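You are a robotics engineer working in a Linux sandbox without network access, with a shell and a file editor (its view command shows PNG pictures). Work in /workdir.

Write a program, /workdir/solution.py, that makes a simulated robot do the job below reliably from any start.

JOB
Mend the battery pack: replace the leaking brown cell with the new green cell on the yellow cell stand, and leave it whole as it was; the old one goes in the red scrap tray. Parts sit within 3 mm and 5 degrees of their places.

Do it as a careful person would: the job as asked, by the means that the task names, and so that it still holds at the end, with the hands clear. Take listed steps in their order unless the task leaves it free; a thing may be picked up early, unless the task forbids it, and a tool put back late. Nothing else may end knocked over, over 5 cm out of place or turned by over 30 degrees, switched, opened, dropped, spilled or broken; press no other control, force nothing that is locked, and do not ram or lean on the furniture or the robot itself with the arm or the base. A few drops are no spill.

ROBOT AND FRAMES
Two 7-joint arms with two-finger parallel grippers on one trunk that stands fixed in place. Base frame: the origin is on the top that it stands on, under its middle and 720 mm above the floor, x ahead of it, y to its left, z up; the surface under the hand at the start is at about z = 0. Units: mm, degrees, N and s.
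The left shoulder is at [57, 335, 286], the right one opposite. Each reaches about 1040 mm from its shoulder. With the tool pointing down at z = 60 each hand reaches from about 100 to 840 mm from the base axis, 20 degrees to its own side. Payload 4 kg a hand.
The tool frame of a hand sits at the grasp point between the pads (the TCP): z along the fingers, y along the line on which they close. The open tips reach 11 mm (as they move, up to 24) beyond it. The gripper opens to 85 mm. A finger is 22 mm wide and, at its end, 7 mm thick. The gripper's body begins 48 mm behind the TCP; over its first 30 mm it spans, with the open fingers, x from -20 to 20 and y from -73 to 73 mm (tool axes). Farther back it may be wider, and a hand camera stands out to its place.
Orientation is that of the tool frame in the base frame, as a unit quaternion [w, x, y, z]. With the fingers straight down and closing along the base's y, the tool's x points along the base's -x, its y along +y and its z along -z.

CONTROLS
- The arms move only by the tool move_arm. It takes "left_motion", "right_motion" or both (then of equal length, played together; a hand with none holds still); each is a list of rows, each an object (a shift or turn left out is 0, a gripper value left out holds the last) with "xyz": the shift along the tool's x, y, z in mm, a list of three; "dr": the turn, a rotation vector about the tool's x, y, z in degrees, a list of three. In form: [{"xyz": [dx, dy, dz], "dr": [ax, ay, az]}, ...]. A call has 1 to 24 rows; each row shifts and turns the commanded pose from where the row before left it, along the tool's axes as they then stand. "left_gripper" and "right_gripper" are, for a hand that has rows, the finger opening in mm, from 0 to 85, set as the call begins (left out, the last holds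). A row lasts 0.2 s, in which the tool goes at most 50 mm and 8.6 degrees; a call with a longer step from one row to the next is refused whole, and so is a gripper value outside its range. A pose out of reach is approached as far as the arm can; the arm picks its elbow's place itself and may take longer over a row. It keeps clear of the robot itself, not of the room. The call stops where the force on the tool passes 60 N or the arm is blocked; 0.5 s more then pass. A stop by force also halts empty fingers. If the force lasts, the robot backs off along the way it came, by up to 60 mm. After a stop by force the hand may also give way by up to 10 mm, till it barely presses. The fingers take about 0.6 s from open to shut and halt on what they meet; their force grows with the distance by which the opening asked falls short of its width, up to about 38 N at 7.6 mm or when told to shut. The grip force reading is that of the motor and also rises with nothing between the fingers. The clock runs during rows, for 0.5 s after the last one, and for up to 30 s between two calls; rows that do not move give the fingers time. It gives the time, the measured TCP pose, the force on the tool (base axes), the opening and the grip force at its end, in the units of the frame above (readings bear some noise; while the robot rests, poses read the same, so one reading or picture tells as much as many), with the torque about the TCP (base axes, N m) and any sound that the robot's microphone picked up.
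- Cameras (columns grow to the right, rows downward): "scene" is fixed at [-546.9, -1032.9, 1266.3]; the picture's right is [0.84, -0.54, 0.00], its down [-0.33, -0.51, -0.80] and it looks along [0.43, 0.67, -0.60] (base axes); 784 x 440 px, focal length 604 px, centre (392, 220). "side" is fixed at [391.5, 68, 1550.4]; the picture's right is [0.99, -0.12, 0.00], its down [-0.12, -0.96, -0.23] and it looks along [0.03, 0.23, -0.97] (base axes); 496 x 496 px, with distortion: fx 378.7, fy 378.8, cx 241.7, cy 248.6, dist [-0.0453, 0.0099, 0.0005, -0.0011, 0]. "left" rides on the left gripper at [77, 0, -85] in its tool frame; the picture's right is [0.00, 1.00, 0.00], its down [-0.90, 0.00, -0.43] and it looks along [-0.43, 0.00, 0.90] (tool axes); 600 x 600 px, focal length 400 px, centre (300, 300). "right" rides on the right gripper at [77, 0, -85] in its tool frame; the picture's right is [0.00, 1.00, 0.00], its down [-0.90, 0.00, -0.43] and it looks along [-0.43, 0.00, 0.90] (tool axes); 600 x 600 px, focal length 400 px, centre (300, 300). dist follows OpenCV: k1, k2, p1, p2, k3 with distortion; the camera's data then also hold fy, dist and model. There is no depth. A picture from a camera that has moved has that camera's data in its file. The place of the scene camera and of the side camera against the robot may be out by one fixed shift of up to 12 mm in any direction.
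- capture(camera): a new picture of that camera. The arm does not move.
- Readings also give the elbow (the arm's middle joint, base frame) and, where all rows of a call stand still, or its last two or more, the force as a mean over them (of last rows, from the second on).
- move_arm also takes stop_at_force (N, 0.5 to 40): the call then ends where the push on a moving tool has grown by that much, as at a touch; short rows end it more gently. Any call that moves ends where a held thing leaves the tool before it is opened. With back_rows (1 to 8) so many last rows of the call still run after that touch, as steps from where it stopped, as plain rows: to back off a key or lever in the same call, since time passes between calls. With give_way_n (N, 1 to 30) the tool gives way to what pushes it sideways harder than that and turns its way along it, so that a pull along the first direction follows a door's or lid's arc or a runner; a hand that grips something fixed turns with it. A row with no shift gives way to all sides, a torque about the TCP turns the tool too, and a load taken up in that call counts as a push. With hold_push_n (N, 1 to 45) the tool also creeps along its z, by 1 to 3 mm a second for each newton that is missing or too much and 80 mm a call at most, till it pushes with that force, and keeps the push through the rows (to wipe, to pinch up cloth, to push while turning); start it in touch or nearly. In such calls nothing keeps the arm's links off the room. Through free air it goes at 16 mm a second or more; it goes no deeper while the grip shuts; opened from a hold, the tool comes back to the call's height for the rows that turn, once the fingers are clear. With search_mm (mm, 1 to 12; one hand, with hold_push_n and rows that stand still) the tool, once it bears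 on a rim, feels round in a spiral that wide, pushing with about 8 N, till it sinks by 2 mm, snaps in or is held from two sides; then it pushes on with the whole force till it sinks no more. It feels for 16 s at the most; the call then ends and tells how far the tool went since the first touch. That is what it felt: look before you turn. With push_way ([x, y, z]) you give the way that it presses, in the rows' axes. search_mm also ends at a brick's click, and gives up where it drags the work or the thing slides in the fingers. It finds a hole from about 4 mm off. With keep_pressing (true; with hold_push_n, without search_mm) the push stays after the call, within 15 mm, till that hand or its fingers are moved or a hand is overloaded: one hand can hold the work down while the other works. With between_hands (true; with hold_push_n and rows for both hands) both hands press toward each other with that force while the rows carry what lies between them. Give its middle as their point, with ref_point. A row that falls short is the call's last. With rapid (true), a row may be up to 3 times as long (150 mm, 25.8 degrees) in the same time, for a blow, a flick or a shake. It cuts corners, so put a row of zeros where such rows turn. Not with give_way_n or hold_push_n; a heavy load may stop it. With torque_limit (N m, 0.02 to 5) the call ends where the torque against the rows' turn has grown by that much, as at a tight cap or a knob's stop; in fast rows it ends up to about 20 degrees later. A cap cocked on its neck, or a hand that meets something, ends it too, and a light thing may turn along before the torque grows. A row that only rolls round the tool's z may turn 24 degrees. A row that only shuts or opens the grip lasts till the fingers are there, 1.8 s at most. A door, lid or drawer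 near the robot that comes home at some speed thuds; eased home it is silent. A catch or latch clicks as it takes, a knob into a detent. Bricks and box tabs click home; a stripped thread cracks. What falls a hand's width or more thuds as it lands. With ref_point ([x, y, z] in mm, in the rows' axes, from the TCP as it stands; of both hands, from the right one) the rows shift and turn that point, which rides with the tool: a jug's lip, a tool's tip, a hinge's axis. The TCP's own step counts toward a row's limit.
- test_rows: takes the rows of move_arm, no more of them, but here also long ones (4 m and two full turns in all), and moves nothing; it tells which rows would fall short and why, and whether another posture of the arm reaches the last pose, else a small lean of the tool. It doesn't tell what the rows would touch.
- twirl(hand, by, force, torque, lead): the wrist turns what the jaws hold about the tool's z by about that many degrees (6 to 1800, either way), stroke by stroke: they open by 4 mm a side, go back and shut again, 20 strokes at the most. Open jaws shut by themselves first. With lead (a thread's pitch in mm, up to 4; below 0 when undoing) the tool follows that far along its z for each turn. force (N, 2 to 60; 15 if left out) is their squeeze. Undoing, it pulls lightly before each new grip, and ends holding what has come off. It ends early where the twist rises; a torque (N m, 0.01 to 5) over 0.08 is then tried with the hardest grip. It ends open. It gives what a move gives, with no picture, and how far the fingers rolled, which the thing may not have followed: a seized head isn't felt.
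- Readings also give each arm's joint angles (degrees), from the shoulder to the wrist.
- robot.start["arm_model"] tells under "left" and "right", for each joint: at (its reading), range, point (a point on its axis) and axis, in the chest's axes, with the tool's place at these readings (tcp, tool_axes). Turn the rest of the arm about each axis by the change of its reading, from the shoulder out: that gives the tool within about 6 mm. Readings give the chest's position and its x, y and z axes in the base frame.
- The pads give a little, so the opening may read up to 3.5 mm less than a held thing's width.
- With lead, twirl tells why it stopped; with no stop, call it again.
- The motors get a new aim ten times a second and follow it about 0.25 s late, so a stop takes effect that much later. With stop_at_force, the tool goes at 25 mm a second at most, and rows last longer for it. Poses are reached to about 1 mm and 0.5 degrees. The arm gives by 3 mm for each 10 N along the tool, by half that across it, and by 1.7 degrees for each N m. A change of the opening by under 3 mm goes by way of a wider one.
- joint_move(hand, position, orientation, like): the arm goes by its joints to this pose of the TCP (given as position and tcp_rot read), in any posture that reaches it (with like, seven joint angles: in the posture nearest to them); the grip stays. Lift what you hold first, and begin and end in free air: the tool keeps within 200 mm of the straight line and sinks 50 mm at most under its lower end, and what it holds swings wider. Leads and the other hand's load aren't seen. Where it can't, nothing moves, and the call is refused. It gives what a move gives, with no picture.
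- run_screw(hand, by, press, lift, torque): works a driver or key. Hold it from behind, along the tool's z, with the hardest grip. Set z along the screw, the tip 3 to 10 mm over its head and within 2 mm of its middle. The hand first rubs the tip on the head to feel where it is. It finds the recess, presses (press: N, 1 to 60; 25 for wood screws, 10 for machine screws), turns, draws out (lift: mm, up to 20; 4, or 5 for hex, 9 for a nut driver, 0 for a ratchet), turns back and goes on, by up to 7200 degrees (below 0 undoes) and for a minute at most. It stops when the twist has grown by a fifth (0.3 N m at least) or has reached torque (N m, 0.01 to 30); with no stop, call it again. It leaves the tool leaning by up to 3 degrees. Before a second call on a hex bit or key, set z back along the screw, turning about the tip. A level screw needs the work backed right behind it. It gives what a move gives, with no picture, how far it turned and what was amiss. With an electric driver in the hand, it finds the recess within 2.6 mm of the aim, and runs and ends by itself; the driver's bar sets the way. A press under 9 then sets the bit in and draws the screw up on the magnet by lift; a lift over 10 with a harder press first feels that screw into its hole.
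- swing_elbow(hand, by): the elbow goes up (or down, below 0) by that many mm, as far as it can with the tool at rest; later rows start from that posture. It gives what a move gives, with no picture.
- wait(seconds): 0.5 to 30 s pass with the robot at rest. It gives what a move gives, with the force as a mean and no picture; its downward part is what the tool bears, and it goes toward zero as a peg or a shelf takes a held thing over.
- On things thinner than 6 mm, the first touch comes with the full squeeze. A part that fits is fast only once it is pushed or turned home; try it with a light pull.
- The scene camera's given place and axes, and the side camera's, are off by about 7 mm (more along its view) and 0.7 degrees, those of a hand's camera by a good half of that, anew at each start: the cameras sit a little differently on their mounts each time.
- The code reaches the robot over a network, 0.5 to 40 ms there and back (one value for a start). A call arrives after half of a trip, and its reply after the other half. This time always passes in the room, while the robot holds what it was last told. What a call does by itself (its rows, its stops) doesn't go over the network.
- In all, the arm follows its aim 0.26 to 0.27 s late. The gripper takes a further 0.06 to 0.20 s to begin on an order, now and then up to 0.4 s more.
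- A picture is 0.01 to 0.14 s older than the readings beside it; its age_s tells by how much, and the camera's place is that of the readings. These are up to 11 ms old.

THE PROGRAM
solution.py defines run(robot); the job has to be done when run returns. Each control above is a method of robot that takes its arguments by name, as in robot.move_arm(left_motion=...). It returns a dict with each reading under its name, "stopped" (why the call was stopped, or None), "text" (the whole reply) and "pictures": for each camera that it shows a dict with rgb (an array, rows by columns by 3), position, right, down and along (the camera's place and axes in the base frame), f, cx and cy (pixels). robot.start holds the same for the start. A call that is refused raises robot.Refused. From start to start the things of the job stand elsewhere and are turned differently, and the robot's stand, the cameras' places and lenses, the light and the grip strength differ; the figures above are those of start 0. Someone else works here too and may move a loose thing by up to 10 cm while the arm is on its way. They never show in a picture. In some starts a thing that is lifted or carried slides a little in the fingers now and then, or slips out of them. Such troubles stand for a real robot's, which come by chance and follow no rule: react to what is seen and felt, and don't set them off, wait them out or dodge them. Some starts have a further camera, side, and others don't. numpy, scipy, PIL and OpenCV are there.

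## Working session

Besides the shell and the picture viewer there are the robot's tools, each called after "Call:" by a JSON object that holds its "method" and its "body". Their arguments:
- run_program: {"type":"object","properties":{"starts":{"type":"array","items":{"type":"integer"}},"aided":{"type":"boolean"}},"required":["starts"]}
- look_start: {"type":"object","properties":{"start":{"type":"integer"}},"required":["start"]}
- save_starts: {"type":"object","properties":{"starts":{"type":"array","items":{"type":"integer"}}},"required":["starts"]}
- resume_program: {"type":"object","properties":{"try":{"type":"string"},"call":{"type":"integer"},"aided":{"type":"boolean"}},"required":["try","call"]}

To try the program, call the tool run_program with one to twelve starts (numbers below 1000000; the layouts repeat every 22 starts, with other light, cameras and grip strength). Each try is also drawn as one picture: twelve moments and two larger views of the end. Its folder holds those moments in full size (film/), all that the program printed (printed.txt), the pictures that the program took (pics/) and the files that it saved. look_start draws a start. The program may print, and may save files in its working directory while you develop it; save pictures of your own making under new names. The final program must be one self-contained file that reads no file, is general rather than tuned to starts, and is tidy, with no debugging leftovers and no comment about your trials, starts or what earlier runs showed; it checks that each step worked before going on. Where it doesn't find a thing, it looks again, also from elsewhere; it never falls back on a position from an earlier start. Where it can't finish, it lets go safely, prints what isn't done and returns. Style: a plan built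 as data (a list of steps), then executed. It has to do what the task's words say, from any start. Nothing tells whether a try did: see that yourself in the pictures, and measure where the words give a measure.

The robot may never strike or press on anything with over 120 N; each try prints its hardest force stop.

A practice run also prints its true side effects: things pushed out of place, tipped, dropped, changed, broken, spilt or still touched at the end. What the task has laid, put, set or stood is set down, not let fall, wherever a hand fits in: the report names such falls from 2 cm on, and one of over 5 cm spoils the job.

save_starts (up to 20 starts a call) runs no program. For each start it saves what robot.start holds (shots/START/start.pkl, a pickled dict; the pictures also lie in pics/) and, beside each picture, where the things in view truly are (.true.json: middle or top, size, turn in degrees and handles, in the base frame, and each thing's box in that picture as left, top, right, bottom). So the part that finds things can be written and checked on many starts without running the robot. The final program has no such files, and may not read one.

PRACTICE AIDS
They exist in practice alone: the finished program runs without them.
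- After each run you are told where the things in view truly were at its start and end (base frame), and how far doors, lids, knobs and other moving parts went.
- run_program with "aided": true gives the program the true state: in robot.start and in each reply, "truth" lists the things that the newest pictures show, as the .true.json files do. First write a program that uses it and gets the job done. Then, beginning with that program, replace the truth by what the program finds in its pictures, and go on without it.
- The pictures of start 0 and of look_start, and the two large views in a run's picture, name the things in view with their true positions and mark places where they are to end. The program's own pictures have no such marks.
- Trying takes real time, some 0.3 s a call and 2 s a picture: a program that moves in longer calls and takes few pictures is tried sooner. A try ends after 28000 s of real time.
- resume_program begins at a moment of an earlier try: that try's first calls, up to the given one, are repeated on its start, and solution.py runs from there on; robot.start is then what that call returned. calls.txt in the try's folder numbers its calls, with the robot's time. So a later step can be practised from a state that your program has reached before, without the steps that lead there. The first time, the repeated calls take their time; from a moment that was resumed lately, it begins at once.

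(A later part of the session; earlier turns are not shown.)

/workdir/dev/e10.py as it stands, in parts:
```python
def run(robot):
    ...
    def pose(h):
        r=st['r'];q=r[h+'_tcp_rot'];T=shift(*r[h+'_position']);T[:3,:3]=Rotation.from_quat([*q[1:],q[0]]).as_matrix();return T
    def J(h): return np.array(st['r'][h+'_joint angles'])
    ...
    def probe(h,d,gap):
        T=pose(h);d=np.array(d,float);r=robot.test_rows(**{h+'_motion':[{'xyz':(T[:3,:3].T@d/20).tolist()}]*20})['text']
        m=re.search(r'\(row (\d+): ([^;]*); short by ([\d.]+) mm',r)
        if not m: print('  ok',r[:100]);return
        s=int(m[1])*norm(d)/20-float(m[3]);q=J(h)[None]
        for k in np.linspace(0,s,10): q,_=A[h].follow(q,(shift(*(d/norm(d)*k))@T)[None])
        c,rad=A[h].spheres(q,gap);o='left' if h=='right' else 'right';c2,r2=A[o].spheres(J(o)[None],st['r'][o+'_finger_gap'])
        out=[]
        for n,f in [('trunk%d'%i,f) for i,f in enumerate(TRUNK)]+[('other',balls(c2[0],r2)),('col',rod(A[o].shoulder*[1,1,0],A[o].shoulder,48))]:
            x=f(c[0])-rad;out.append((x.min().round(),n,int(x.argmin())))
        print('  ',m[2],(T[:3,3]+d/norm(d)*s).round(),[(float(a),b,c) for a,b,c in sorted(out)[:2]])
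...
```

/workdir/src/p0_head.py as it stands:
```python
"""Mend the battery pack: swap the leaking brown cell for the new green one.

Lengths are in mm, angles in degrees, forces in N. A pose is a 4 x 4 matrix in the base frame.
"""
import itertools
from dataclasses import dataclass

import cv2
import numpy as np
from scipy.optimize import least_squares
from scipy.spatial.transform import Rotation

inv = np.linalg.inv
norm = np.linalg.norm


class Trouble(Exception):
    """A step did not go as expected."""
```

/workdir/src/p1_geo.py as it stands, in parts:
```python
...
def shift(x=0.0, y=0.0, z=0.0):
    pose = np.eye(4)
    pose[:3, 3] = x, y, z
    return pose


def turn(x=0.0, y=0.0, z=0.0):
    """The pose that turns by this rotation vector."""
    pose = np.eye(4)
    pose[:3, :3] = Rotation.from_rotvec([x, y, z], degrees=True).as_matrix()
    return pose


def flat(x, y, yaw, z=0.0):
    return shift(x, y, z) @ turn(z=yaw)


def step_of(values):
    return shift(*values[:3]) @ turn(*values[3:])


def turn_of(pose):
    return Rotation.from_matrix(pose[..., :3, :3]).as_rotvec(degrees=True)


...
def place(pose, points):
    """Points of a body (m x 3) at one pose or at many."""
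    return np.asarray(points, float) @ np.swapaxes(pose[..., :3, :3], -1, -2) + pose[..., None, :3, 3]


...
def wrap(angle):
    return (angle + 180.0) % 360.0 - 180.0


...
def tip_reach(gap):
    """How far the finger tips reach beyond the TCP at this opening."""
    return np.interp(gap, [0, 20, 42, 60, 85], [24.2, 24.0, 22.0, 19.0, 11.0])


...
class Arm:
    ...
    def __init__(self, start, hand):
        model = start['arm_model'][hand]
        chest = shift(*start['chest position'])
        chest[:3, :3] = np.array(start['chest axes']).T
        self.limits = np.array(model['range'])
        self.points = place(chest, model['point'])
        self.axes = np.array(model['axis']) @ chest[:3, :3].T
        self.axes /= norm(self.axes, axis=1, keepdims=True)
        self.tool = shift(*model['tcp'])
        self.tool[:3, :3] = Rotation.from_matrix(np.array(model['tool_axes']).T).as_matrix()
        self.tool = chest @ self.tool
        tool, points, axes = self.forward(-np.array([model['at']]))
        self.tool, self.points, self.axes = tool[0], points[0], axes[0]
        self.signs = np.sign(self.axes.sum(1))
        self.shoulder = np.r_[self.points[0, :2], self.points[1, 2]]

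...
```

```bash
cd /workdir; python - <<E
import json,glob
for i in range(22):
    T={}
    for f in glob.glob(f'shots/{i}/pics/*.true.json'):
        for t in json.load(open(f))['things']: T[t['name']]=t
    g=lambda n:(lambda t:None if t is None else [int(v) for v in (t.get('centre') or t.get('top'))[:2]]+[int(t['yaw'])])(T.get(n))
    print(i,'cover',g('pack cover'),'cell',g('green cell'),'tray',g('red scrap tray'),'stand',g('yellow cell stand'),'leaf',g('leaflet'))
print([(k,t.get('centre'),t.get('size')) for k,t in T.items() if 'centre' in t and not any(s in k for s in('pack','cell','leaflet'))])
E
```

```text
0 cover [155, 65, -106] cell [248, 41, -26] tray [60, -170, -90] stand [180, -125, -90] leaf [393, 160, -93]
1 cover [132, 31, -111] cell [242, -5, 158] tray [60, -170, -90] stand [180, -125, -90] leaf [396, 69, -88]
2 cover [159, 125, -45] cell [285, -137, -153] tray [60, -170, -90] stand [233, -94, -61] leaf [401, 191, -95]
3 cover [174, 187, -88] cell [209, -7, -6] tray [60, -170, -90] stand [180, -125, -90] leaf [400, 99, -90]
4 cover [99, 217, -15] cell [124, -107, -178] tray [129, 7, 95] stand [180, -125, -90] leaf [383, 181, -84]
5 cover [121, 61, -88] cell [153, -203, -57] tray [60, -170, -90] stand [180, -125, -90] leaf [393, 188, -78]
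6 cover [95, 202, -20] cell [120, -105, -9] tray [168, 29, 172] stand [180, -125, -90] leaf [408, 66, -91]
7 cover [190, 143, -97] cell [202, -196, -131] tray [60, -170, -90] stand [180, -125, -90] leaf [363, 210, -86]
8 cover [132, 72, -45] cell [101, 212, -91] tray [60, -170, -90] stand [180, -125, -90] leaf [406, 78, -108]
9 cover [152, 170, -40] cell [217, -28, -65] tray [60, -170, -90] stand [180, -125, -90] leaf [383, 78, -87]
10 cover [126, 192, -128] cell [193, 14, 151] tray [60, -170, -90] stand [180, -125, -90] leaf [359, 84, -94]
11 cover [201, 58, -99] cell [100, 148, 27] tray [60, -170, -90] stand [180, -125, -90] leaf [391, 116, -80]
12 cover [145, 127, -73] cell [103, -68, -108] tray [60, -170, -90] stand [157, -112, -111] leaf [326, 136, -91]
13 cover [161, 41, -126] cell [322, -89, 21] tray [60, -170, -90] stand [180, -125, -90] leaf [389, 172, -103]
14 cover [108, 111, -78] cell [177, -189, 112] tray [60, -170, -90] stand [180, -125, -90] leaf [311, 147, -97]
15 cover [154, 204, -35] cell [182, 85, 146] tray [60, -170, -90] stand [180, -125, -90] leaf [392, 91, -87]
16 cover [118, 160, -175] cell [234, 111, -27] tray [60, -170, -90] stand [180, -125, -90] leaf [402, 186, -87]
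17 cover [132, 174, -109] cell [160, 3, -153] tray [60, -170, -90] stand [180, -125, -90] leaf [351, 135, -85]
18 cover [126, 46, -54] cell [171, -214, -25] tray [60, -170, -90] stand None leaf [400, 130, -103]
19 cover [202, 52, -94] cell [219, 166, -70] tray [60, -170, -90] stand [180, -125, -90] leaf [402, 101, -81]
20 cover [141, 143, -83] cell [217, -34, 70] tray [60, -170, -90] stand [180, -125, -90] leaf [399, 87, -84]
21 cover [198, 189, -94] cell [99, 68, 54] tray [60, -170, -90] stand [180, -125, -90] leaf [353, 186, -88]
[('soldering station switch', [764.0, 669.0, 47.0], None), ('soldering station plug', [774.0, 500.0, 20.0], [35.0, 35.0, 55.0]), ('soldering heat dial', [808.0, 667.0, 48.0], None), ('soldering station', [788.0, 635.0, 12.0], [110.0, 130.0, 62.0])]
```

```bash
cd /workdir; cat > dev/t.py <<'E'
import pickle,glob,numpy as np,cv2
np.set_printoptions(precision=2,suppress=True,linewidth=200)
def tab(rgb):
    L=np.log(cv2.GaussianBlur(rgb.astype(np.float32),(0,0),1.0)+6)
    a=L[...,0]-L[...,1];b=L[...,2]-(L[...,0]+L[...,1])/2;v=L.mean(2)
    m=(abs(a)<.25)&(b>-.7)&(v>np.percentile(v,40))
    b0=np.percentile(b[m],25); m2=m&(abs(b-b0)<.06)
    return np.array([np.median(a[m2]),np.median(b[m2]),np.exp(np.median(v[m2])),m2.mean()]),a,b,v
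for i in range(22):
    s=pickle.load(open(f'shots/{i}/start.pkl','rb'))
    t,a,b,v=tab(s['pictures']['right']['rgb'][:380])
    m=(v>np.percentile(v,40))&(b>t[1]+.1)&(abs(a-t[0])<.1)
    print(i,t,'paper',m.mean().round(2),(np.array([np.median(a[m])-t[0],np.median(b[m])-t[1]]) if m.any() else ''))
ims=[]
for f in ['003_start0/shot_02','003_start0/shot_06','009_start19/shot_06','009_start19/shot_08','011_start19/shot_00','011_start19/shot_06']:
    p=pickle.load(open(f'runs/{f}.pkl','rb')); t,a,b,v=tab(p['rgb']); print(f,t)
    H=np.histogram2d((b-t[1]).ravel(),(a-t[0]).ravel(),bins=480,range=[[-2.4,2.4],[-2.4,2.4]])[0]
    idx=(((b-t[1]+2.4)*100).astype(int).clip(0,479),((a-t[0]+2.4)*100).astype(int).clip(0,479))
    im=np.full((480,480,3),255,np.uint8)
    for k in range(-2,3): im[240+100*k,:]=200; im[:,240+100*k]=200
    im[idx]=p['rgb']
    ims.append(im)
cv2.imwrite('dev/m.png',np.vstack([np.hstack(ims[:3]),np.hstack(ims[3:])])[...,::-1])
E
python dev/t.py
```

```text
0 [  0.01  -0.26 116.02   0.34] paper 0.24 [-0.04  0.19]
1 [  0.06  -0.27 150.91   0.51] paper 0.09 [-0.03  0.17]
2 [  0.07  -0.35 156.76   0.47] paper 0.12 [-0.03  0.14]
3 [  0.03  -0.24 147.29   0.26] paper 0.34 [-0.04  0.15]
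4 [  0.05  -0.27 190.85   0.31] paper 0.29 [-0.03  0.15]
5 [  0.01  -0.25 186.65   0.57] paper 0.03 [-0.04  0.16]
6 [  0.01  -0.24 155.44   0.26] paper 0.34 [-0.03  0.15]
7 [  0.04  -0.24 151.46   0.46] paper 0.14 [-0.03  0.12]
8 [  0.05  -0.25 150.48   0.26] paper 0.34 [-0.03  0.16]
9 [  0.07  -0.28 131.02   0.19] paper 0.4 [-0.03  0.16]
10 [  0.01  -0.04 184.7    0.52] paper 0.0 
11 [  0.03  -0.26 165.47   0.37] paper 0.22 [-0.04  0.16]
12 [  0.05  -0.24 125.02   0.36] paper 0.23 [-0.04  0.19]
13 [  0.04  -0.27 162.68   0.56] paper 0.04 [-0.04  0.16]
14 [  0.07  -0.23 164.83   0.44] paper 0.16 [-0.04  0.16]
15 [  0.07  -0.32 112.77   0.23] paper 0.37 [-0.03  0.16]
16 [  0.06  -0.26 152.92   0.32] paper 0.28 [-0.03  0.18]
17 [  0.09  -0.31 140.41   0.2 ] paper 0.4 [-0.04  0.17]
18 [  0.05  -0.27 122.32   0.6 ] paper 0.0 [-0.05  0.16]
19 [  0.    -0.21 146.15   0.29] paper 0.3 [-0.03  0.18]
20 [  0.03  -0.27 159.16   0.28] paper 0.32 [-0.03  0.15]
21 [  0.05  -0.28 156.96   0.25] paper 0.35 [-0.03  0.17]
003_start0/shot_02 [  0.01  -0.25 126.87   0.46]
003_start0/shot_06 [  0.01  -0.25 110.78   0.43]
009_start19/shot_06 [  0.    -0.21 143.9    0.34]
009_start19/shot_08 [  0.    -0.2  137.54   0.45]
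011_start19/shot_00 [  0.01  -0.2  138.2    0.46]
011_start19/shot_06 [  0.01  -0.21 139.85   0.48]
```

View /workdir/dev/m.png

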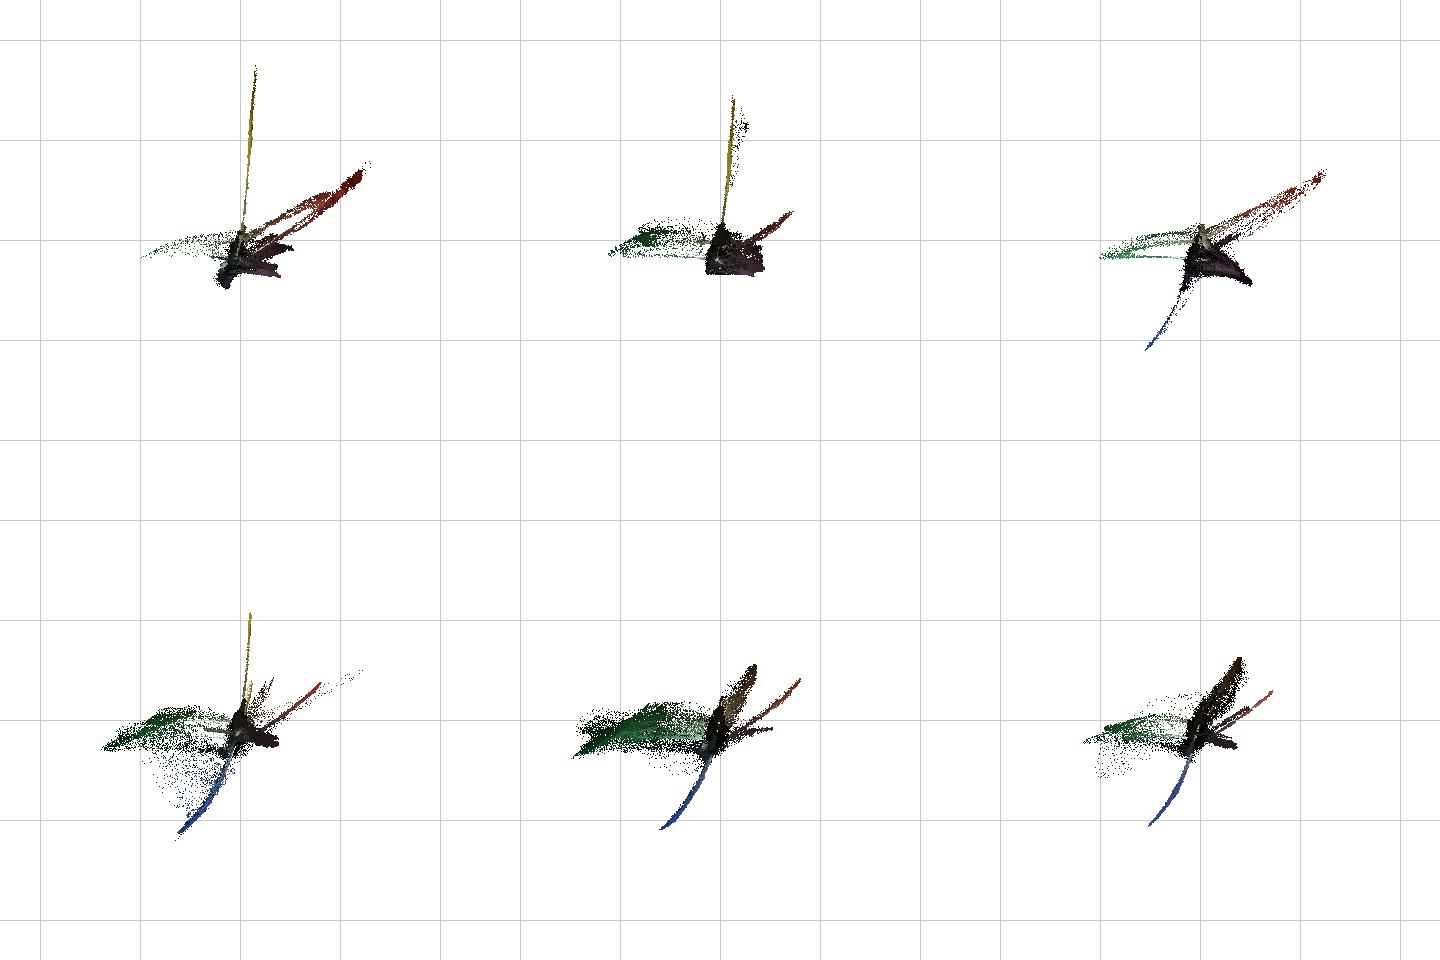

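```bash
cd /workdir; cat > src/p2_things.py <<'E'


# ---------------------------------------------------------------- the things

def lattice(low, high, spacing=1e3):
    """Points that fill a box; by default just its corners."""
    lines = [np.linspace(a, b, int(np.ceil((b - a) / spacing)) + 1) for a, b in zip(low, high)]
    return np.array(list(itertools.product(*lines)))


def rounded(low, high, radius):
    """Points on the corners of a box with round edges."""
    ways = lattice((-2, -2, -2), (2, 2, 2), 1)
    ways = ways[np.abs(ways).max(1) == 2]
    middle, half = np.add(low, high) / 2, np.subtract(high, low) / 2
    return middle + np.sign(ways + 1e-6) * (half - radius) + radius * ways / norm(ways, axis=1, keepdims=True)


def drum(radius, *heights, x=0.0):
    """Points on the rims of an upright cylinder."""
    angles = np.radians(np.arange(0, 360, 12))
    return np.array([(x + radius * np.cos(a), radius * np.sin(a), z) for z in heights for a in angles])


@dataclass(eq=False)
class Thing:
    """A thing on the table. Its frame lies in the middle of its underside, x along it."""
    name: str
    colours: tuple              # it is found by the first; the others may be taken for other things
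    patches: list               # convex pieces as (colour, points), later ones over earlier ones
    blocks: list                # boxes (low, high) to keep clear of
    rests: list                 # the ways in which it can lie on the table
    width: float = 0.0          # between the fingers
    pose: np.ndarray = None     # None while it is not known, is held or is part of another thing

    def points(self, spacing):
        return np.vstack([lattice(low, high, spacing) for low, high in self.blocks])


def turned(pose, step, span=360):
    return [turn(z=yaw) @ pose for yaw in np.arange(0, span, step)]


CELL_LENGTH = 65.0
WELLS = [shift(23.0 * number, 0, 4) for number in range(-2, 3)]
BOARD_SEAT = shift(z=69)
COVER_SEAT = shift(z=30)
NOSE_TOP = shift(92, 0, 26)
TRAY_FLOOR = 3.0
LYING = shift(z=9) @ turn(y=90) @ shift(z=-CELL_LENGTH / 2)


def make_things():
    upright = np.eye(4)
    cover = [('purple', rounded((-73, -21, 0), (73, 21, 60), 1.5))]
    case = [('dark', lattice((-73, -29, 0), (73, 29, 5))),
            ('dark', lattice((-73, -21, 0), (73, 21, 30))),
            ('dark', rounded((70, -18, 0), (108, 18, 26), 3))]
    case += [('red', lattice((x - 1.2, -13, 26.5), (x + 1.2, 13, 26.5))) for x in (84, 91, 98)]
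    case_blocks = [((-73, -29, 0), (73, 29, 6)), ((-73, -21, 0), (73, 21, 36)), ((73, -18, 0), (108, 18, 26))]
    board = [('blue', lattice((-55, -12, 0), (55, 12, 2))), ('blue', drum(7, 0, 2, x=-62)),
             ('blue', drum(7, 0, 2, x=62)), (None, lattice((-13, -8, 2), (13, 8, 14)))]
    tray_walls = [((-55, y - 2.5, 0), (55, y + 2.5, 24)) for y in (-37.5, 37.5)]
    tray_walls += [((x - 2.5, -40, 0), (x + 2.5, 40, 24)) for x in (-52.5, 52.5)]
    sheet = np.array([(x, y, z) for x, z in ((0, 0), (138, 265), (193, 0)) for y in (-210, 210)], float)
    sheet_steps = [((138 * k / 10 - 8, -218, 0), (200, 218, 26.5 * (k + 1))) for k in range(10)]

    def cell(name, colour):
        patches = [(colour, drum(9, 0, CELL_LENGTH)), ('white', drum(7.5, CELL_LENGTH))]
        return Thing(name, (colour,), patches, [((-9, -9, 0), (9, 9, CELL_LENGTH))], [upright] + turned(LYING, 15), 18)

    things = [
        Thing('leaflet', ('paper', 'purple', 'green', 'blue', 'red', 'dark'), [('paper', sheet)], sheet_steps,
              turned(upright, 10)),
        Thing('pack', ('purple', 'red'), case + [(colour, place(COVER_SEAT, points)) for colour, points in cover],
              case_blocks + [((-73, -21, 0), (73, 21, 92))], turned(upright, 10)),
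        Thing('case', ('dark', 'green', 'brown', 'red'), case + [(None, lattice((-69, -12, 30), (69, 12, 72)))],
              case_blocks + [((-66, -9, 0), (66, 9, 78))], turned(upright, 10)),
        Thing('cover', ('purple',), cover, [((-73, -21, 0), (73, 21, 62))], turned(upright, 10, 180), 42),
        Thing('board', ('blue',), board, [((-69, -12, 0), (69, 12, 2)), ((-13, -8, 0), (13, 8, 14))],
              turned(upright, 10, 180), 16),
        Thing('tray', ('red', 'brown'), [('red', rounded((-55, -40, 0), (55, 40, 24), 3))], tray_walls,
              turned(upright, 10, 180)),
        Thing('stand', ('yellow',), [('yellow', rounded((-28, -28, 0), (28, 28, 4), 2))],
              [((-28, -28, 0), (28, 28, 5)), ((-13, -13, 0), (13, 13, 20))], turned(upright, 10, 90)),
        cell('old cell', 'brown'), cell('new cell', 'green')]
    return {thing.name: thing for thing in things}
E
cat > src/p3_vision.py <<'E'


# ---------------------------------------------------------------- seeing

HUES = {  # hue, its spread, least saturation
    'purple': (10, 32, 0.2), 'red': (-35, 13, 0.4), 'brown': (-60, 14, 0.4),
    'yellow': (-86, 12, 0.7), 'green': (-172, 35, 0.35), 'blue': (117, 25, 0.45)}
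TABLE_TINT = (0.035, -0.19)


def colour_maps(rgb):
    """For each colour, how surely each pixel has it (0 to 1). The table sets the white balance."""
    red, green, blue = np.log(cv2.GaussianBlur(rgb, (0, 0), 0.8) + 6).transpose(2, 0, 1)
    warm, cold, light = red - green, blue - (red + green) / 2, (red + green + blue) / 3
    pale = (np.abs(warm) < 0.25) & (cold > -0.6) & (light > np.percentile(light, 50))
    table = pale & (np.abs(cold - np.percentile(cold[pale], 20)) < 0.06)
    warm = warm - np.median(warm[table]) + TABLE_TINT[0]
    cold = cold - np.median(cold[table]) + TABLE_TINT[1]
    light = light - np.median(light[table])
    strength, hue = np.hypot(warm, cold), np.degrees(np.arctan2(cold, warm))
    margins = {name: np.minimum(strength - least, np.radians(spread - np.abs(wrap(hue - middle))) * strength * 2)
               for name, (middle, spread, least) in HUES.items()}
    margins['table'] = np.minimum.reduce([0.12 - np.abs(warm - TABLE_TINT[0]), -0.1 - cold, cold + 0.45, light + 0.9]) * 3
    margins['paper'] = np.minimum((0.1 - strength) * 3, light + 0.8)
    margins['dark'] = np.minimum((-0.7 - light) / 2, 0.33 - strength)
    margins['white'] = np.minimum(0.25 - strength, light + 1.1)
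    return {name: (0.5 + margin * 5).clip(0, 1).astype(np.float32) for name, margin in margins.items()}


def finger_points(gap):
    """Convex pieces of the gripper as its camera sees it, in the tool frame."""
    tip, half = tip_reach(gap), gap / 2
    pieces = [lattice((-22, -80, -60), (21, 80, -47), 15)]
    for side in (-1, 1):
        pieces.append(lattice((-12, half, tip - 40), (12, half + 9, tip + 1)) * (1, side, 1))
        links = [lattice((-15, half, tip - 55), (15, half + 20, tip - 30)), lattice((-20, 12, -50), (20, 75, -45))]
        pieces.append(np.vstack(links) * (1, side, 1))
    return pieces


class View:
    """One picture of a hand camera."""

    def __init__(self, picture, mount, tool, gap):
        self.given = shift(*picture['position'])
        self.given[:3, :3] = np.array([picture[axis] for axis in ('right', 'down', 'along')]).T
        self.pose = self.given @ mount
        self.focal, self.centre = picture['f'], np.array([picture['cx'], picture['cy']]) - 0.5
        self.rgb = picture['rgb'].astype(np.float32)
        self.maps = colour_maps(self.rgb)
        self.free = ~self.paint([place(tool, piece) for piece in finger_points(gap)])

    def project(self, points, camera=None):
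        seen = place(inv(self.pose if camera is None else camera), points)
        return self.centre + self.focal * seen[..., :2] / seen[..., 2:].clip(5)

    def ground(self, pixel, height):
        """The point at that height which the pixel shows."""
        ray = self.pose[:3, :3] @ np.r_[(pixel - self.centre) / self.focal, 1]
        return self.pose[:3, 3] + ray * (height - self.pose[2, 3]) / min(ray[2], -0.1)

    def paint(self, pieces, shrink=1):
        """The pixels that these convex pieces cover."""
        mask = np.zeros(np.array(self.rgb.shape[:2]) // shrink, np.uint8)
        for points in pieces:
            points = points[(points - self.pose[:3, 3]) @ self.pose[:3, 2] > 8]
            if len(points) > 2:
                cv2.fillConvexPoly(mask, cv2.convexHull((self.project(points) / shrink).round().astype(np.int32)), 1)
        return mask > 0

    @staticmethod
    def read(image, pixels):
        """Values of an image at rows of pixels; zero outside it."""
        return cv2.remap(image.astype(np.float32, copy=False), pixels.astype(np.float32), None, cv2.INTER_LINEAR)

    def outline(self, points):
        """Points along the outline of a convex piece, with the outward way at each in the picture."""
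        pixels = self.project(points).astype(np.float32)
        order = cv2.convexHull(pixels, returnPoints=False)[:, 0]
        order = np.r_[order, order[0]]
        sides = np.diff(pixels[order], axis=0)
        lengths = norm(sides, axis=1) + 1e-6
        ends = np.r_[0, np.cumsum(lengths)]
        marks = np.arange(1, ends[-1], max(3, ends[-1] / 240))
        side = np.searchsorted(ends, marks) - 1
        share = ((marks - ends[side]) / lengths[side])[:, None]
        outward = (sides[:, ::-1] * (1, -1) / lengths[:, None])[side]
        return points[order[side]] * (1 - share) + points[order[side + 1]] * share, outward

    def edges(self, patches, pose, reach):
        """Where the picture shows the outlines of the patches, within so many pixels of where they should be.

        Gives rows of: the point on the thing, the outward way, the pixel found and its weight (0 if none).
        """
        found = [np.zeros((0, 8))]
        pieces = [place(pose, points) for _, points in patches]
        steps = np.arange(-reach - 3, reach + 3.1, 0.5)
        for number, (colour, _) in enumerate(patches):
            if colour is None:
                continue
            over = [piece for other, piece in enumerate(pieces)
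                    if other != number and (other > number or patches[other][0] == colour)]
            points, outward = self.outline(pieces[number])
            pixels = self.project(points)
            if not len(points):
                continue
            beside = pixels[:, None] + outward[:, None] * np.array([-3, 0, 3])[:, None]
            shown = (self.read(self.free, beside).min(1) > 0.9) & (self.read(self.paint(over), beside)[:, 2] < 0.1)
            lines = pixels[:, None] + outward[:, None] * steps[:, None]
            aside = outward[:, None, ::-1] * (1, -1)
            inside, shades = (np.mean([self.read(image, lines + aside * k) for k in (-1, 0, 1)], 0)
                              for image in (self.maps[colour], self.rgb))
            drop = (inside[:, :-8] - inside[:, 8:])[:, 2:-2] * (self.read(self.free, lines)[:, 8:-4] > 0.9)
            slope = norm(shades[:, 2:] - shades[:, :-2], axis=2)
            best = (drop * slope[:, 5:-5] ** 0.5 / (1 + (steps[6:-6] / reach) ** 2)).argmax(1)
            rows, window = np.arange(len(best))[:, None], best[:, None] + np.arange(-3, 4)
            peak = slope[rows, window + 5]
            peak = (peak - peak.max(1, keepdims=True) / 2).clip(0) + 1e-6
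            offset = (peak * steps[window + 6]).sum(1) / peak.sum(1)
            weight = (drop[rows[:, 0], best] > 0.4) * (peak.max(1) / 6).clip(0.2, 1)
            found.append(np.c_[place(inv(pose), points), outward, pixels + outward * offset[:, None], weight][shown])
        return np.vstack(found)

    def guesses(self, thing, usable, count=4):
        """Rough poses at which the thing, lying on the table, covers a blob of its colour."""
        colour, shrink = thing.colours[0], 3
        pieces = [points for shade, points in thing.patches if shade == colour]
        middle = np.vstack(pieces).mean(0, keepdims=True)
        mask = ((self.maps[colour] > 0.5) & usable)[::shrink, ::shrink].astype(np.uint8)
        mask = cv2.morphologyEx(cv2.morphologyEx(mask, cv2.MORPH_OPEN, np.ones((2, 2))), cv2.MORPH_CLOSE, np.ones((3, 3)))
        usable = usable[::shrink, ::shrink]
        blobs = sorted(cv2.findContours(mask, cv2.RETR_EXTERNAL, cv2.CHAIN_APPROX_SIMPLE)[0], key=cv2.contourArea)
        rated = []
        for contour in blobs[-4:]:
            blob = (cv2.fillConvexPoly(np.zeros_like(mask), cv2.convexHull(contour), 1) > 0) & usable
            if blob.sum() < 10:
                continue
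            target = np.argwhere(blob).mean(0)[::-1] * shrink
            for pose in thing.rests:
                spot = place(pose, middle)[0]
                pose = shift(*(self.ground(target, spot[2]) - spot)) @ pose
                for _ in range(3):
                    cover = self.paint([place(pose, points) for points in pieces], shrink) & usable
                    if cover.any():
                        centre = np.argwhere(cover).mean(0)[::-1] * shrink
                        pose = shift(*(self.ground(target, spot[2]) - self.ground(centre, spot[2]))) @ pose
                rated.append(((cover & blob).sum() / (cover | blob).sum(), pose))
        rated.sort(key=lambda item: -item[0])
        return [pose for overlap, pose in rated[:count] if overlap > 0.45]


@dataclass
class Match:
    pose: np.ndarray
    mount: np.ndarray   # what the camera's pose has to be corrected by
    share: float        # of the outline in view that was found in its place
    count: int          # of the points so found


def fit(views, patches, pose, frame, slack, mount_slack=0.0, reaches=(16, 8, 4, 3)):
    """Moves the patches till their outlines lie on the edges in the pictures.

    slack tells how far they may shift along and turn about the axes of the frame, mount_slack the same of the camera.
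    """
    start, cameras = inv(frame) @ pose, [view.pose for view in views]

    def poses(values):
        return frame @ step_of(values[:6] * slack) @ start, step_of(values[6:] * mount_slack)

    def misses(values):
        pose, mount = poses(values)
        return np.concatenate([
            ((view.project(place(pose, rows[:, :3]), camera @ mount) - rows[:, 5:7]) * rows[:, 3:5]).sum(1)
            for view, camera, rows in zip(views, cameras, edges)])

    values, mount = np.zeros(12), np.eye(4)
    for reach in reaches:
        edges = [view.edges(patches, pose, reach) for view in views]
        weights = np.vstack(edges)[:, 7]
        for _ in range(4):
            miss = misses(values)
            rates = np.transpose([misses(values + 1e-3 * unit) - miss for unit in np.eye(12)]) * 1e3
            trust = weights / (1 + (miss * 5 / reach) ** 2)
            values -= np.linalg.solve(rates.T * trust @ rates + np.eye(12), rates.T * trust @ miss + values)
        pose, mount = poses(values)
        for view, camera in zip(views, cameras):
            view.pose = camera @ mount
    good = (weights > 0) & (np.abs(misses(values)) < 1.5)
    return Match(pose, mount, good.sum() / max(len(good), 1), good.sum())
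E
cat > dev/v.py <<'E'
import pickle,json,glob,sys,time
exec(''.join(open(f'/workdir/src/{f}').read() for f in ('p0_head.py','p1_geo.py','p2_things.py','p3_vision.py')))
from PIL import Image
np.set_printoptions(precision=2,suppress=True,linewidth=200)
def qpose(p,q):
    T=shift(*p); T[:3,:3]=Rotation.from_quat([q[1],q[2],q[3],q[0]]).as_matrix(); return T
def load(f,mount=np.eye(4),hand='right'):
    p=pickle.load(open(f'/workdir/runs/{f}.pkl','rb')); s=p['state']
    v=View(p,mount,qpose(s[hand+'_position'],s[hand+'_tcp_rot']),s[hand+'_finger_gap']); v.truth=p.get('truth'); v.tool=qpose(s[hand+'_position'],s[hand+'_tcp_rot']); return v
def overlay(v,patches=None,pose=None,sc=2,reach=3,crop=True,gain=1.3):
    im=cv2.resize((v.rgb*gain).clip(0,255).astype(np.uint8),None,fx=sc,fy=sc,interpolation=cv2.INTER_CUBIC)
    cs=cv2.findContours(cv2.resize(v.free.astype(np.uint8),None,fx=sc,fy=sc),cv2.RETR_LIST,cv2.CHAIN_APPROX_NONE)[0]; cv2.drawContours(im,cs,-1,(0,255,255),1)
    if patches is None: return im
    E=v.edges(patches,pose,reach); P=v.project(place(pose,E[:,:3]))
    for p,e in zip(P,E):
        m=((p-e[5:7])*e[3:5]).sum()
        c=(255,0,0) if e[7]==0 else (0,255,0) if abs(m)<1 else (255,255,0)
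        cv2.circle(im,tuple((((p+.5)*sc-.5)*16).astype(int)),12,c,-1,cv2.LINE_AA,4)
    if crop and len(P):
        lo=((P.min(0)-15)*sc).clip(0).astype(int);hi=((P.max(0)+15)*sc).astype(int); im=im[lo[1]:hi[1],lo[0]:hi[0]]
    return im
def save(ims,cols=3,out='/workdir/dev/m.png'):
    rows=[]
    for i in range(0,len(ims),cols):
        H=max(x.shape[0] for x in ims[i:i+cols]); rows.append(np.hstack([np.pad(x,((0,H-x.shape[0]),(0,4),(0,0))) for x in ims[i:i+cols]]))
    W=max(r.shape[1] for r in rows); Image.fromarray(np.vstack([np.pad(r,((0,4),(0,W-r.shape[1]),(0,0))) for r in rows])).save(out)
PAL=dict(purple=(200,0,200),red=(255,0,0),brown=(150,80,0),yellow=(255,255,0),green=(0,255,0),blue=(0,0,255),table=(120,110,80),paper=(220,220,220),dark=(50,50,70))
def classes(v):
    im=np.zeros(v.rgb.shape,np.uint8)
    for k in ['dark','table','paper','purple','red','brown','yellow','green','blue']: im[v.maps[k]>.5]=PAL[k]
    im[~v.free]//=2; im[~v.free]+=np.array([0,40,40],np.uint8); return im
def ps(T): return np.r_[T[:3,3],turn_of(T)]
ON=np.array([20,20,0,0,0,20.])
E
cat > dev/t.py <<'E'
exec(open('dev/v.py').read())
ims=[]
for f in ['003_start0/shot_02','003_start0/shot_06','009_start19/shot_08','011_start19/shot_00','011_start19/shot_06','010_start19/shot_03']:
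    v=load(f); ims+=[overlay(v,sc=1)[::1,::1],classes(v)]
save([cv2.resize(i,None,fx=.8,fy=.8,interpolation=cv2.INTER_AREA) for i in ims],4)
E
python dev/t.py
```

```text
(no output)
```

View /workdir/dev/m.png

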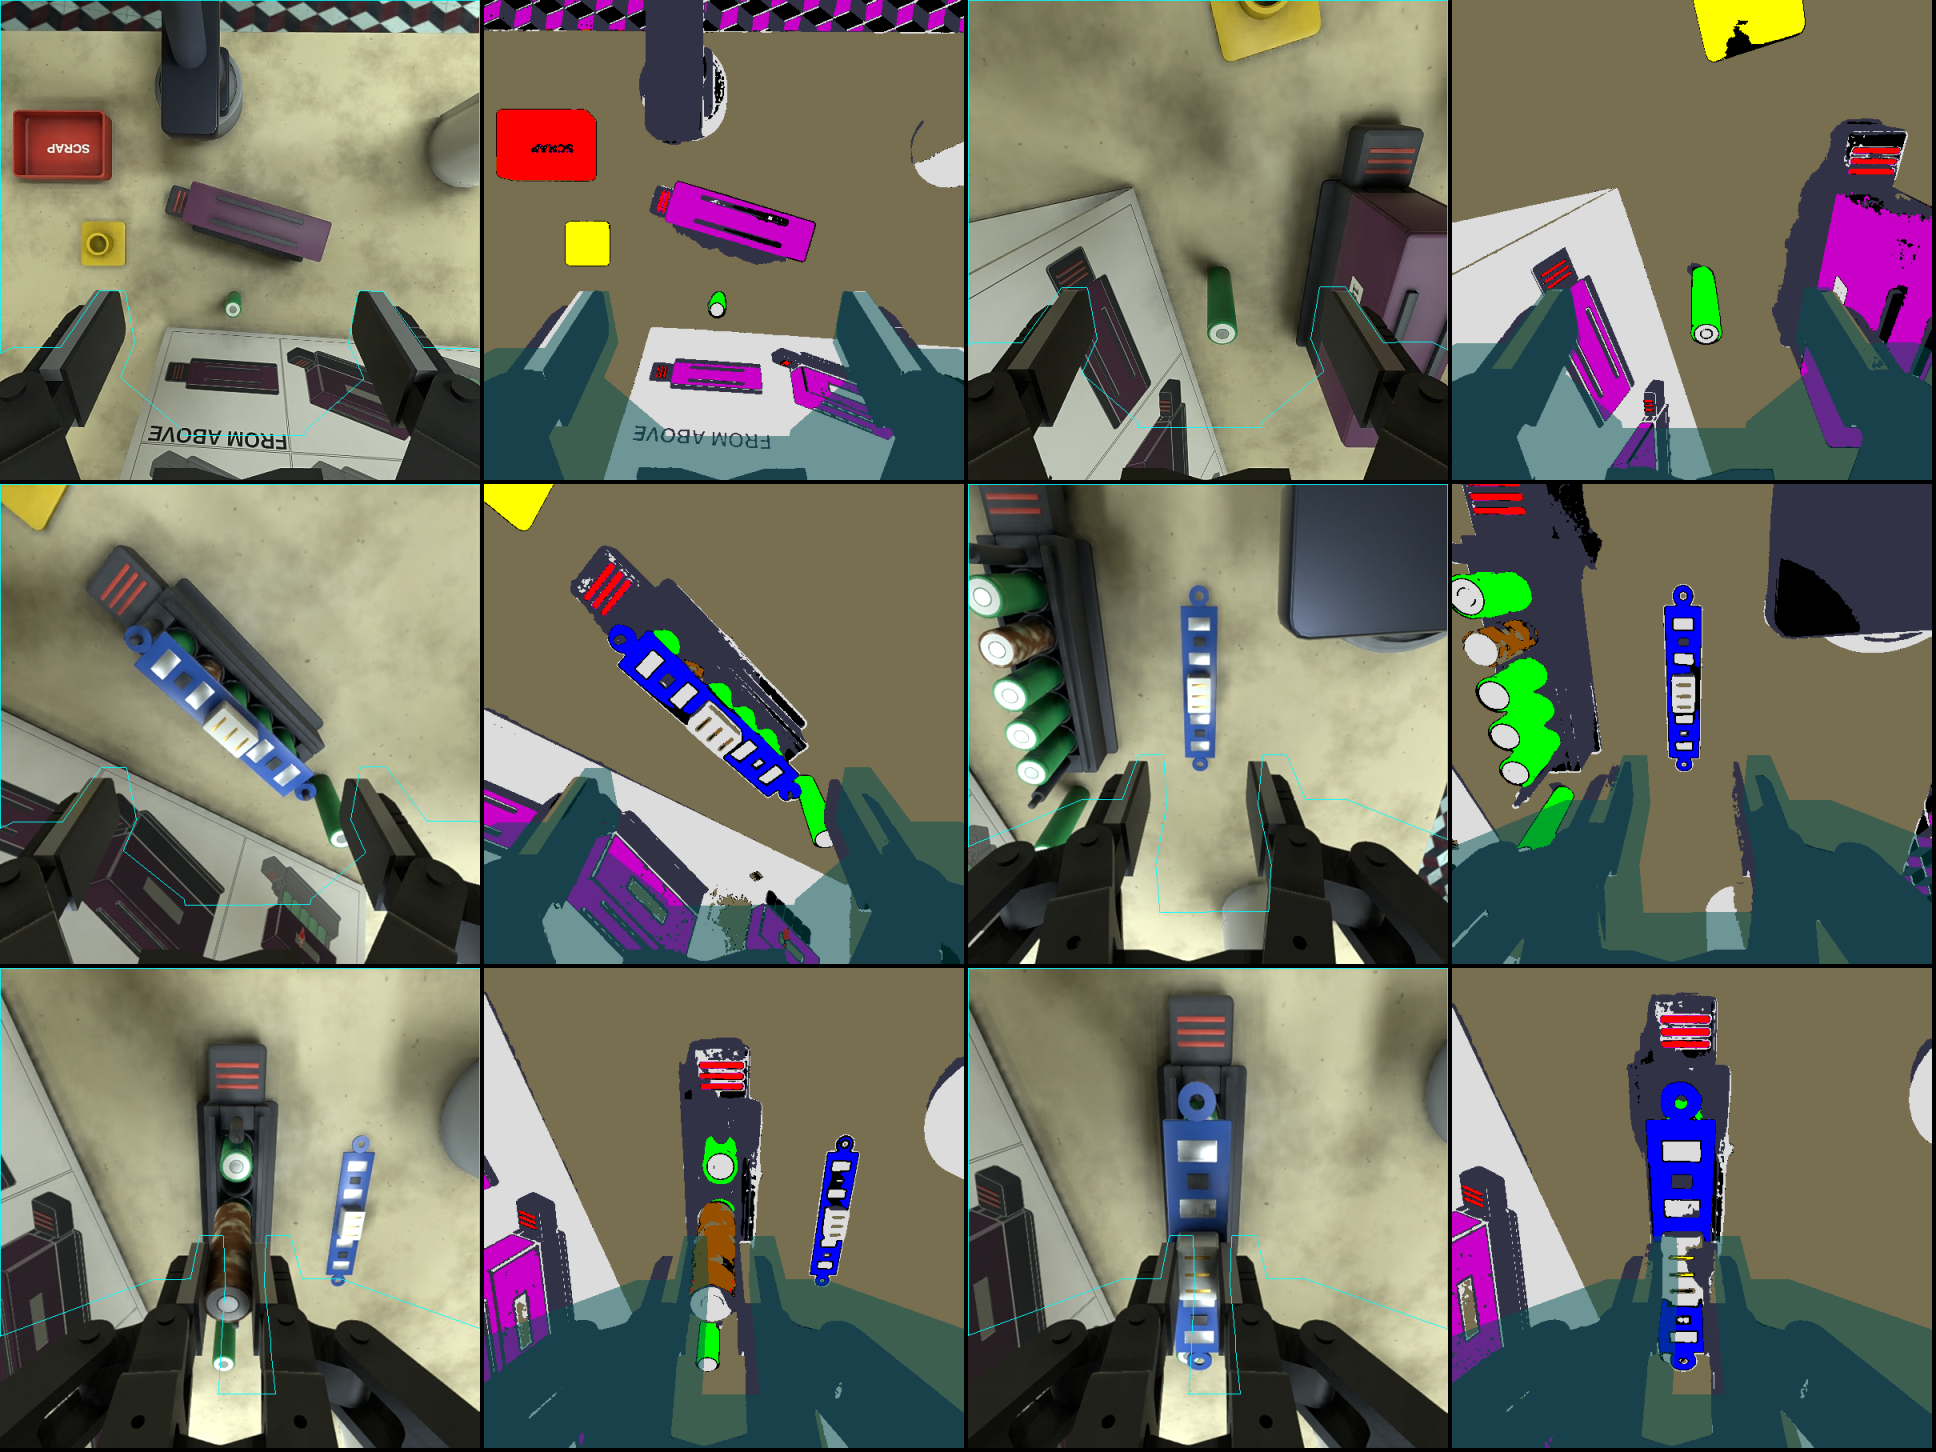

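```bash
cd /workdir; python - <<'E'
import re
s=open('src/p3_vision.py').read()
s=s.replace("margins['dark'] = np.minimum((-0.7 - light) / 2, 0.33 - strength)","margins['dark'] = np.minimum.reduce([cold - 0.13 * light - 0.02, (-0.3 - light) / 2, 0.35 - strength])")
s=s.replace("'yellow': (-86, 12, 0.7)","'yellow': (-86, 12, 0.55)").replace("'purple': (10, 32, 0.2)","'purple': (10, 36, 0.18)").replace("'red': (-35, 13, 0.4)","'red': (-35, 13, 0.35)")
open('src/p3_vision.py','w').write(s)
E
cat > dev/dims.py <<'E'
exec(open('/workdir/dev/v.py').read())
def hulldist(P,Q):
    H=P[cv2.convexHull(P.astype(np.float32),returnPoints=False)[:,0]]; D=np.roll(H,-1,0)-H; L=norm(D,axis=1); k=L>1e-3; H,D,L=H[k],D[k],L[k]
    N=D[:,::-1]*(1,-1)/L[:,None]
    return ((Q[:,None]-H)*N).sum(2).max(1)
def dimfit(make,dims,sig,groups,mounts,rounds=(8,4,3),fixm=False):
    """groups: list of dict(views,pose,mount key,slack,frame,which)"""
    keys=list(dims); d0=np.array([dims[k] for k in keys],float); sg=np.array([sig.get(k,1.5) for k in keys]); mk=list(mounts)
    MS=np.array([3,3,3,.4,.4,.4])*(0 if fixm else 1)
    x=np.zeros(len(keys)+6*len(mk)+6*len(groups))
    def un(x):
        d=dict(zip(keys,d0+x[:len(keys)]*sg)); o=len(keys)
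        M={k:mounts[k]@step_of(x[o+6*i:o+6*i+6]*MS) for i,k in enumerate(mk)}; o+=6*len(mk)
        P=[g['frame']@step_of(x[o+6*i:o+6*i+6]*g['slack'])@inv(g['frame'])@g['pose'] for i,g in enumerate(groups)]
        return d,M,P
    for reach in rounds:
        d,M,P=un(x); obs=[]
        for gi,g in enumerate(groups):
            pat=make(d,g['which'])
            for v in g['views']:
                v.pose=v.given@M[g['m']]
                for n,(c,_) in enumerate(pat):
                    if c is None: continue
                    # keep only patch n
                    E=edges_of(v,pat,P[gi],reach,n); E=E[E[:,7]>0]
                    if len(E): obs.append((gi,v,n,E[:,5:7],E[:,7]))
        def res(x,split=False):
            d,M,P=un(x); pats=[make(d,g['which']) for g in groups]; R=[]
            for gi,v,n,Q,w in obs:
                r=hulldist(v.project(place(P[gi],pats[gi][n][1]),v.given@M[groups[gi]['m']]),Q); s=reach/5
                R.append(r if split else np.sign(r)*np.sqrt(w*s*s*np.log1p((r/s)**2)))
            return R if split else np.r_[np.concatenate(R),x*.7]
        x=least_squares(res,x,diff_step=None,max_nfev=12,jac=lambda x:(lambda r:np.transpose([res(x+1e-3*u)-r for u in np.eye(len(x))])*1e3)(res(x))).x
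    d,M,P=un(x); R=res(x,True)
    print({k:round(float(v),2) for k,v in d.items()}); print('median abs',np.median(np.abs(np.concatenate(R))).round(3),len(np.concatenate(R)))
    for k in M: print('mount',k,ps(M[k]))
    for g,p in zip(groups,P):
        print(g['which'],ps(inv(g['frame'])@p) if g.get('rel') else ps(p))
        for v in g['views']: v.pose=v.given@M[g['m']]
    return d,M,P
def edges_of(v,pat,pose,reach,n):
    keep=[(c if i==n else None,p) for i,(c,p) in enumerate(pat) if i>=n or c==pat[n][0]]
    keep.sort(key=lambda t:t[0] is None)
    return v.edges(keep,pose,reach)
E
cat > dev/t.py <<'E'
exec(open('dev/dims.py').read())
A=[load(f'003_start0/shot_0{i}') for i in (0,2,3,4,5,6,7)]
B=[load(f'008_start19/shot_{i:02d}') for i in range(7,12)]
T=make_things()
G=[];M={}
for k,V,p in (('0',A,flat(155,65,-106)),('19',B,flat(202,52,-94))):
    t=time.time(); m=fit(V,T['pack'].patches,p,p,ON,np.array([3,3,3,.4,.4,.4])); print(ps(m.pose),ps(m.mount),m.share,m.count,time.time()-t)
    G.append(dict(views=V,pose=m.pose,frame=m.pose,slack=ON,m=k,which='pack')); M[k]=m.mount
def make(d,which):
    case=[('dark',rounded((-d['fx0'],-d['fy'],0),(d['fx1'],d['fy'],d['fz']),1.5)),('dark',lattice((-d['bx'],-d['by'],0),(d['bx'],d['by'],30))),('dark',rounded((70,-d['ny'],d['n0']),(d['nx'],d['ny'],d['nz']),d['nr']))]
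    case+=[('red',lattice((x-d['sw'],-d['sy'],d['sz']),(x+d['sw'],d['sy'],d['sz']))) for x in (d['sx']-d['sp'],d['sx'],d['sx']+d['sp'])]
    return case+[('purple',rounded((-d['cx'],-d['cy'],d['c0']),(d['cx'],d['cy'],d['c1']),d['cr']))]
dims=dict(fx0=73,fx1=73,fy=29,fz=5,bx=73,by=21,ny=18,nx=108,n0=0,nz=26,nr=3,sw=1.2,sy=13,sz=26.5,sx=91,sp=7,cx=73,cy=21,c0=30,c1=90,cr=1.5)
d,M,P=dimfit(make,dims,dict(cx=.001,c1=.001,cr=.5,nr=1),G,M)
pickle.dump(M,open('dev/mounts.pkl','wb'))
save([overlay(v,make(d,0),P[0]) for v in A[3:6]]+[overlay(v,make(d,0),P[1]) for v in B[:3]])
E
python dev/t.py
```

```text
[ 152.32   64.47    0.     -0.     -0.   -106.23] [ 0.91  1.52  1.19 -0.17 -0.08 -0.25] 0.7580838323353294 1899 0.20360994338989258
[203.82  51.41   0.    -0.    -0.   -95.51] [ 5.66  1.26 -1.5   0.35 -0.51  0.94] 0.7735596248325145 1732 0.16332077980041504
{'fx0': 72.29, 'fx1': 72.95, 'fy': 29.08, 'fz': 5.84, 'bx': 72.84, 'by': 20.57, 'ny': 18.08, 'nx': 108.07, 'n0': 0.52, 'nz': 24.75, 'nr': 4.25, 'sw': 1.15, 'sy': 12.96, 'sz': 25.51, 'sx': 90.07, 'sp': 5.98, 'cx': 73.0, 'cy': 20.99, 'c0': 30.22, 'c1': 90.0, 'cr': 1.42}
median abs 0.276 4339
mount 0 [ 0.46  1.6   1.75 -0.19 -0.03 -0.29]
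mount 19 [ 5.62  0.58 -1.23  0.12 -0.47  1.39]
pack [ 152.53   64.01    0.     -0.     -0.   -106.2 ]
pack [203.77  51.28   0.    -0.    -0.   -95.95]
```

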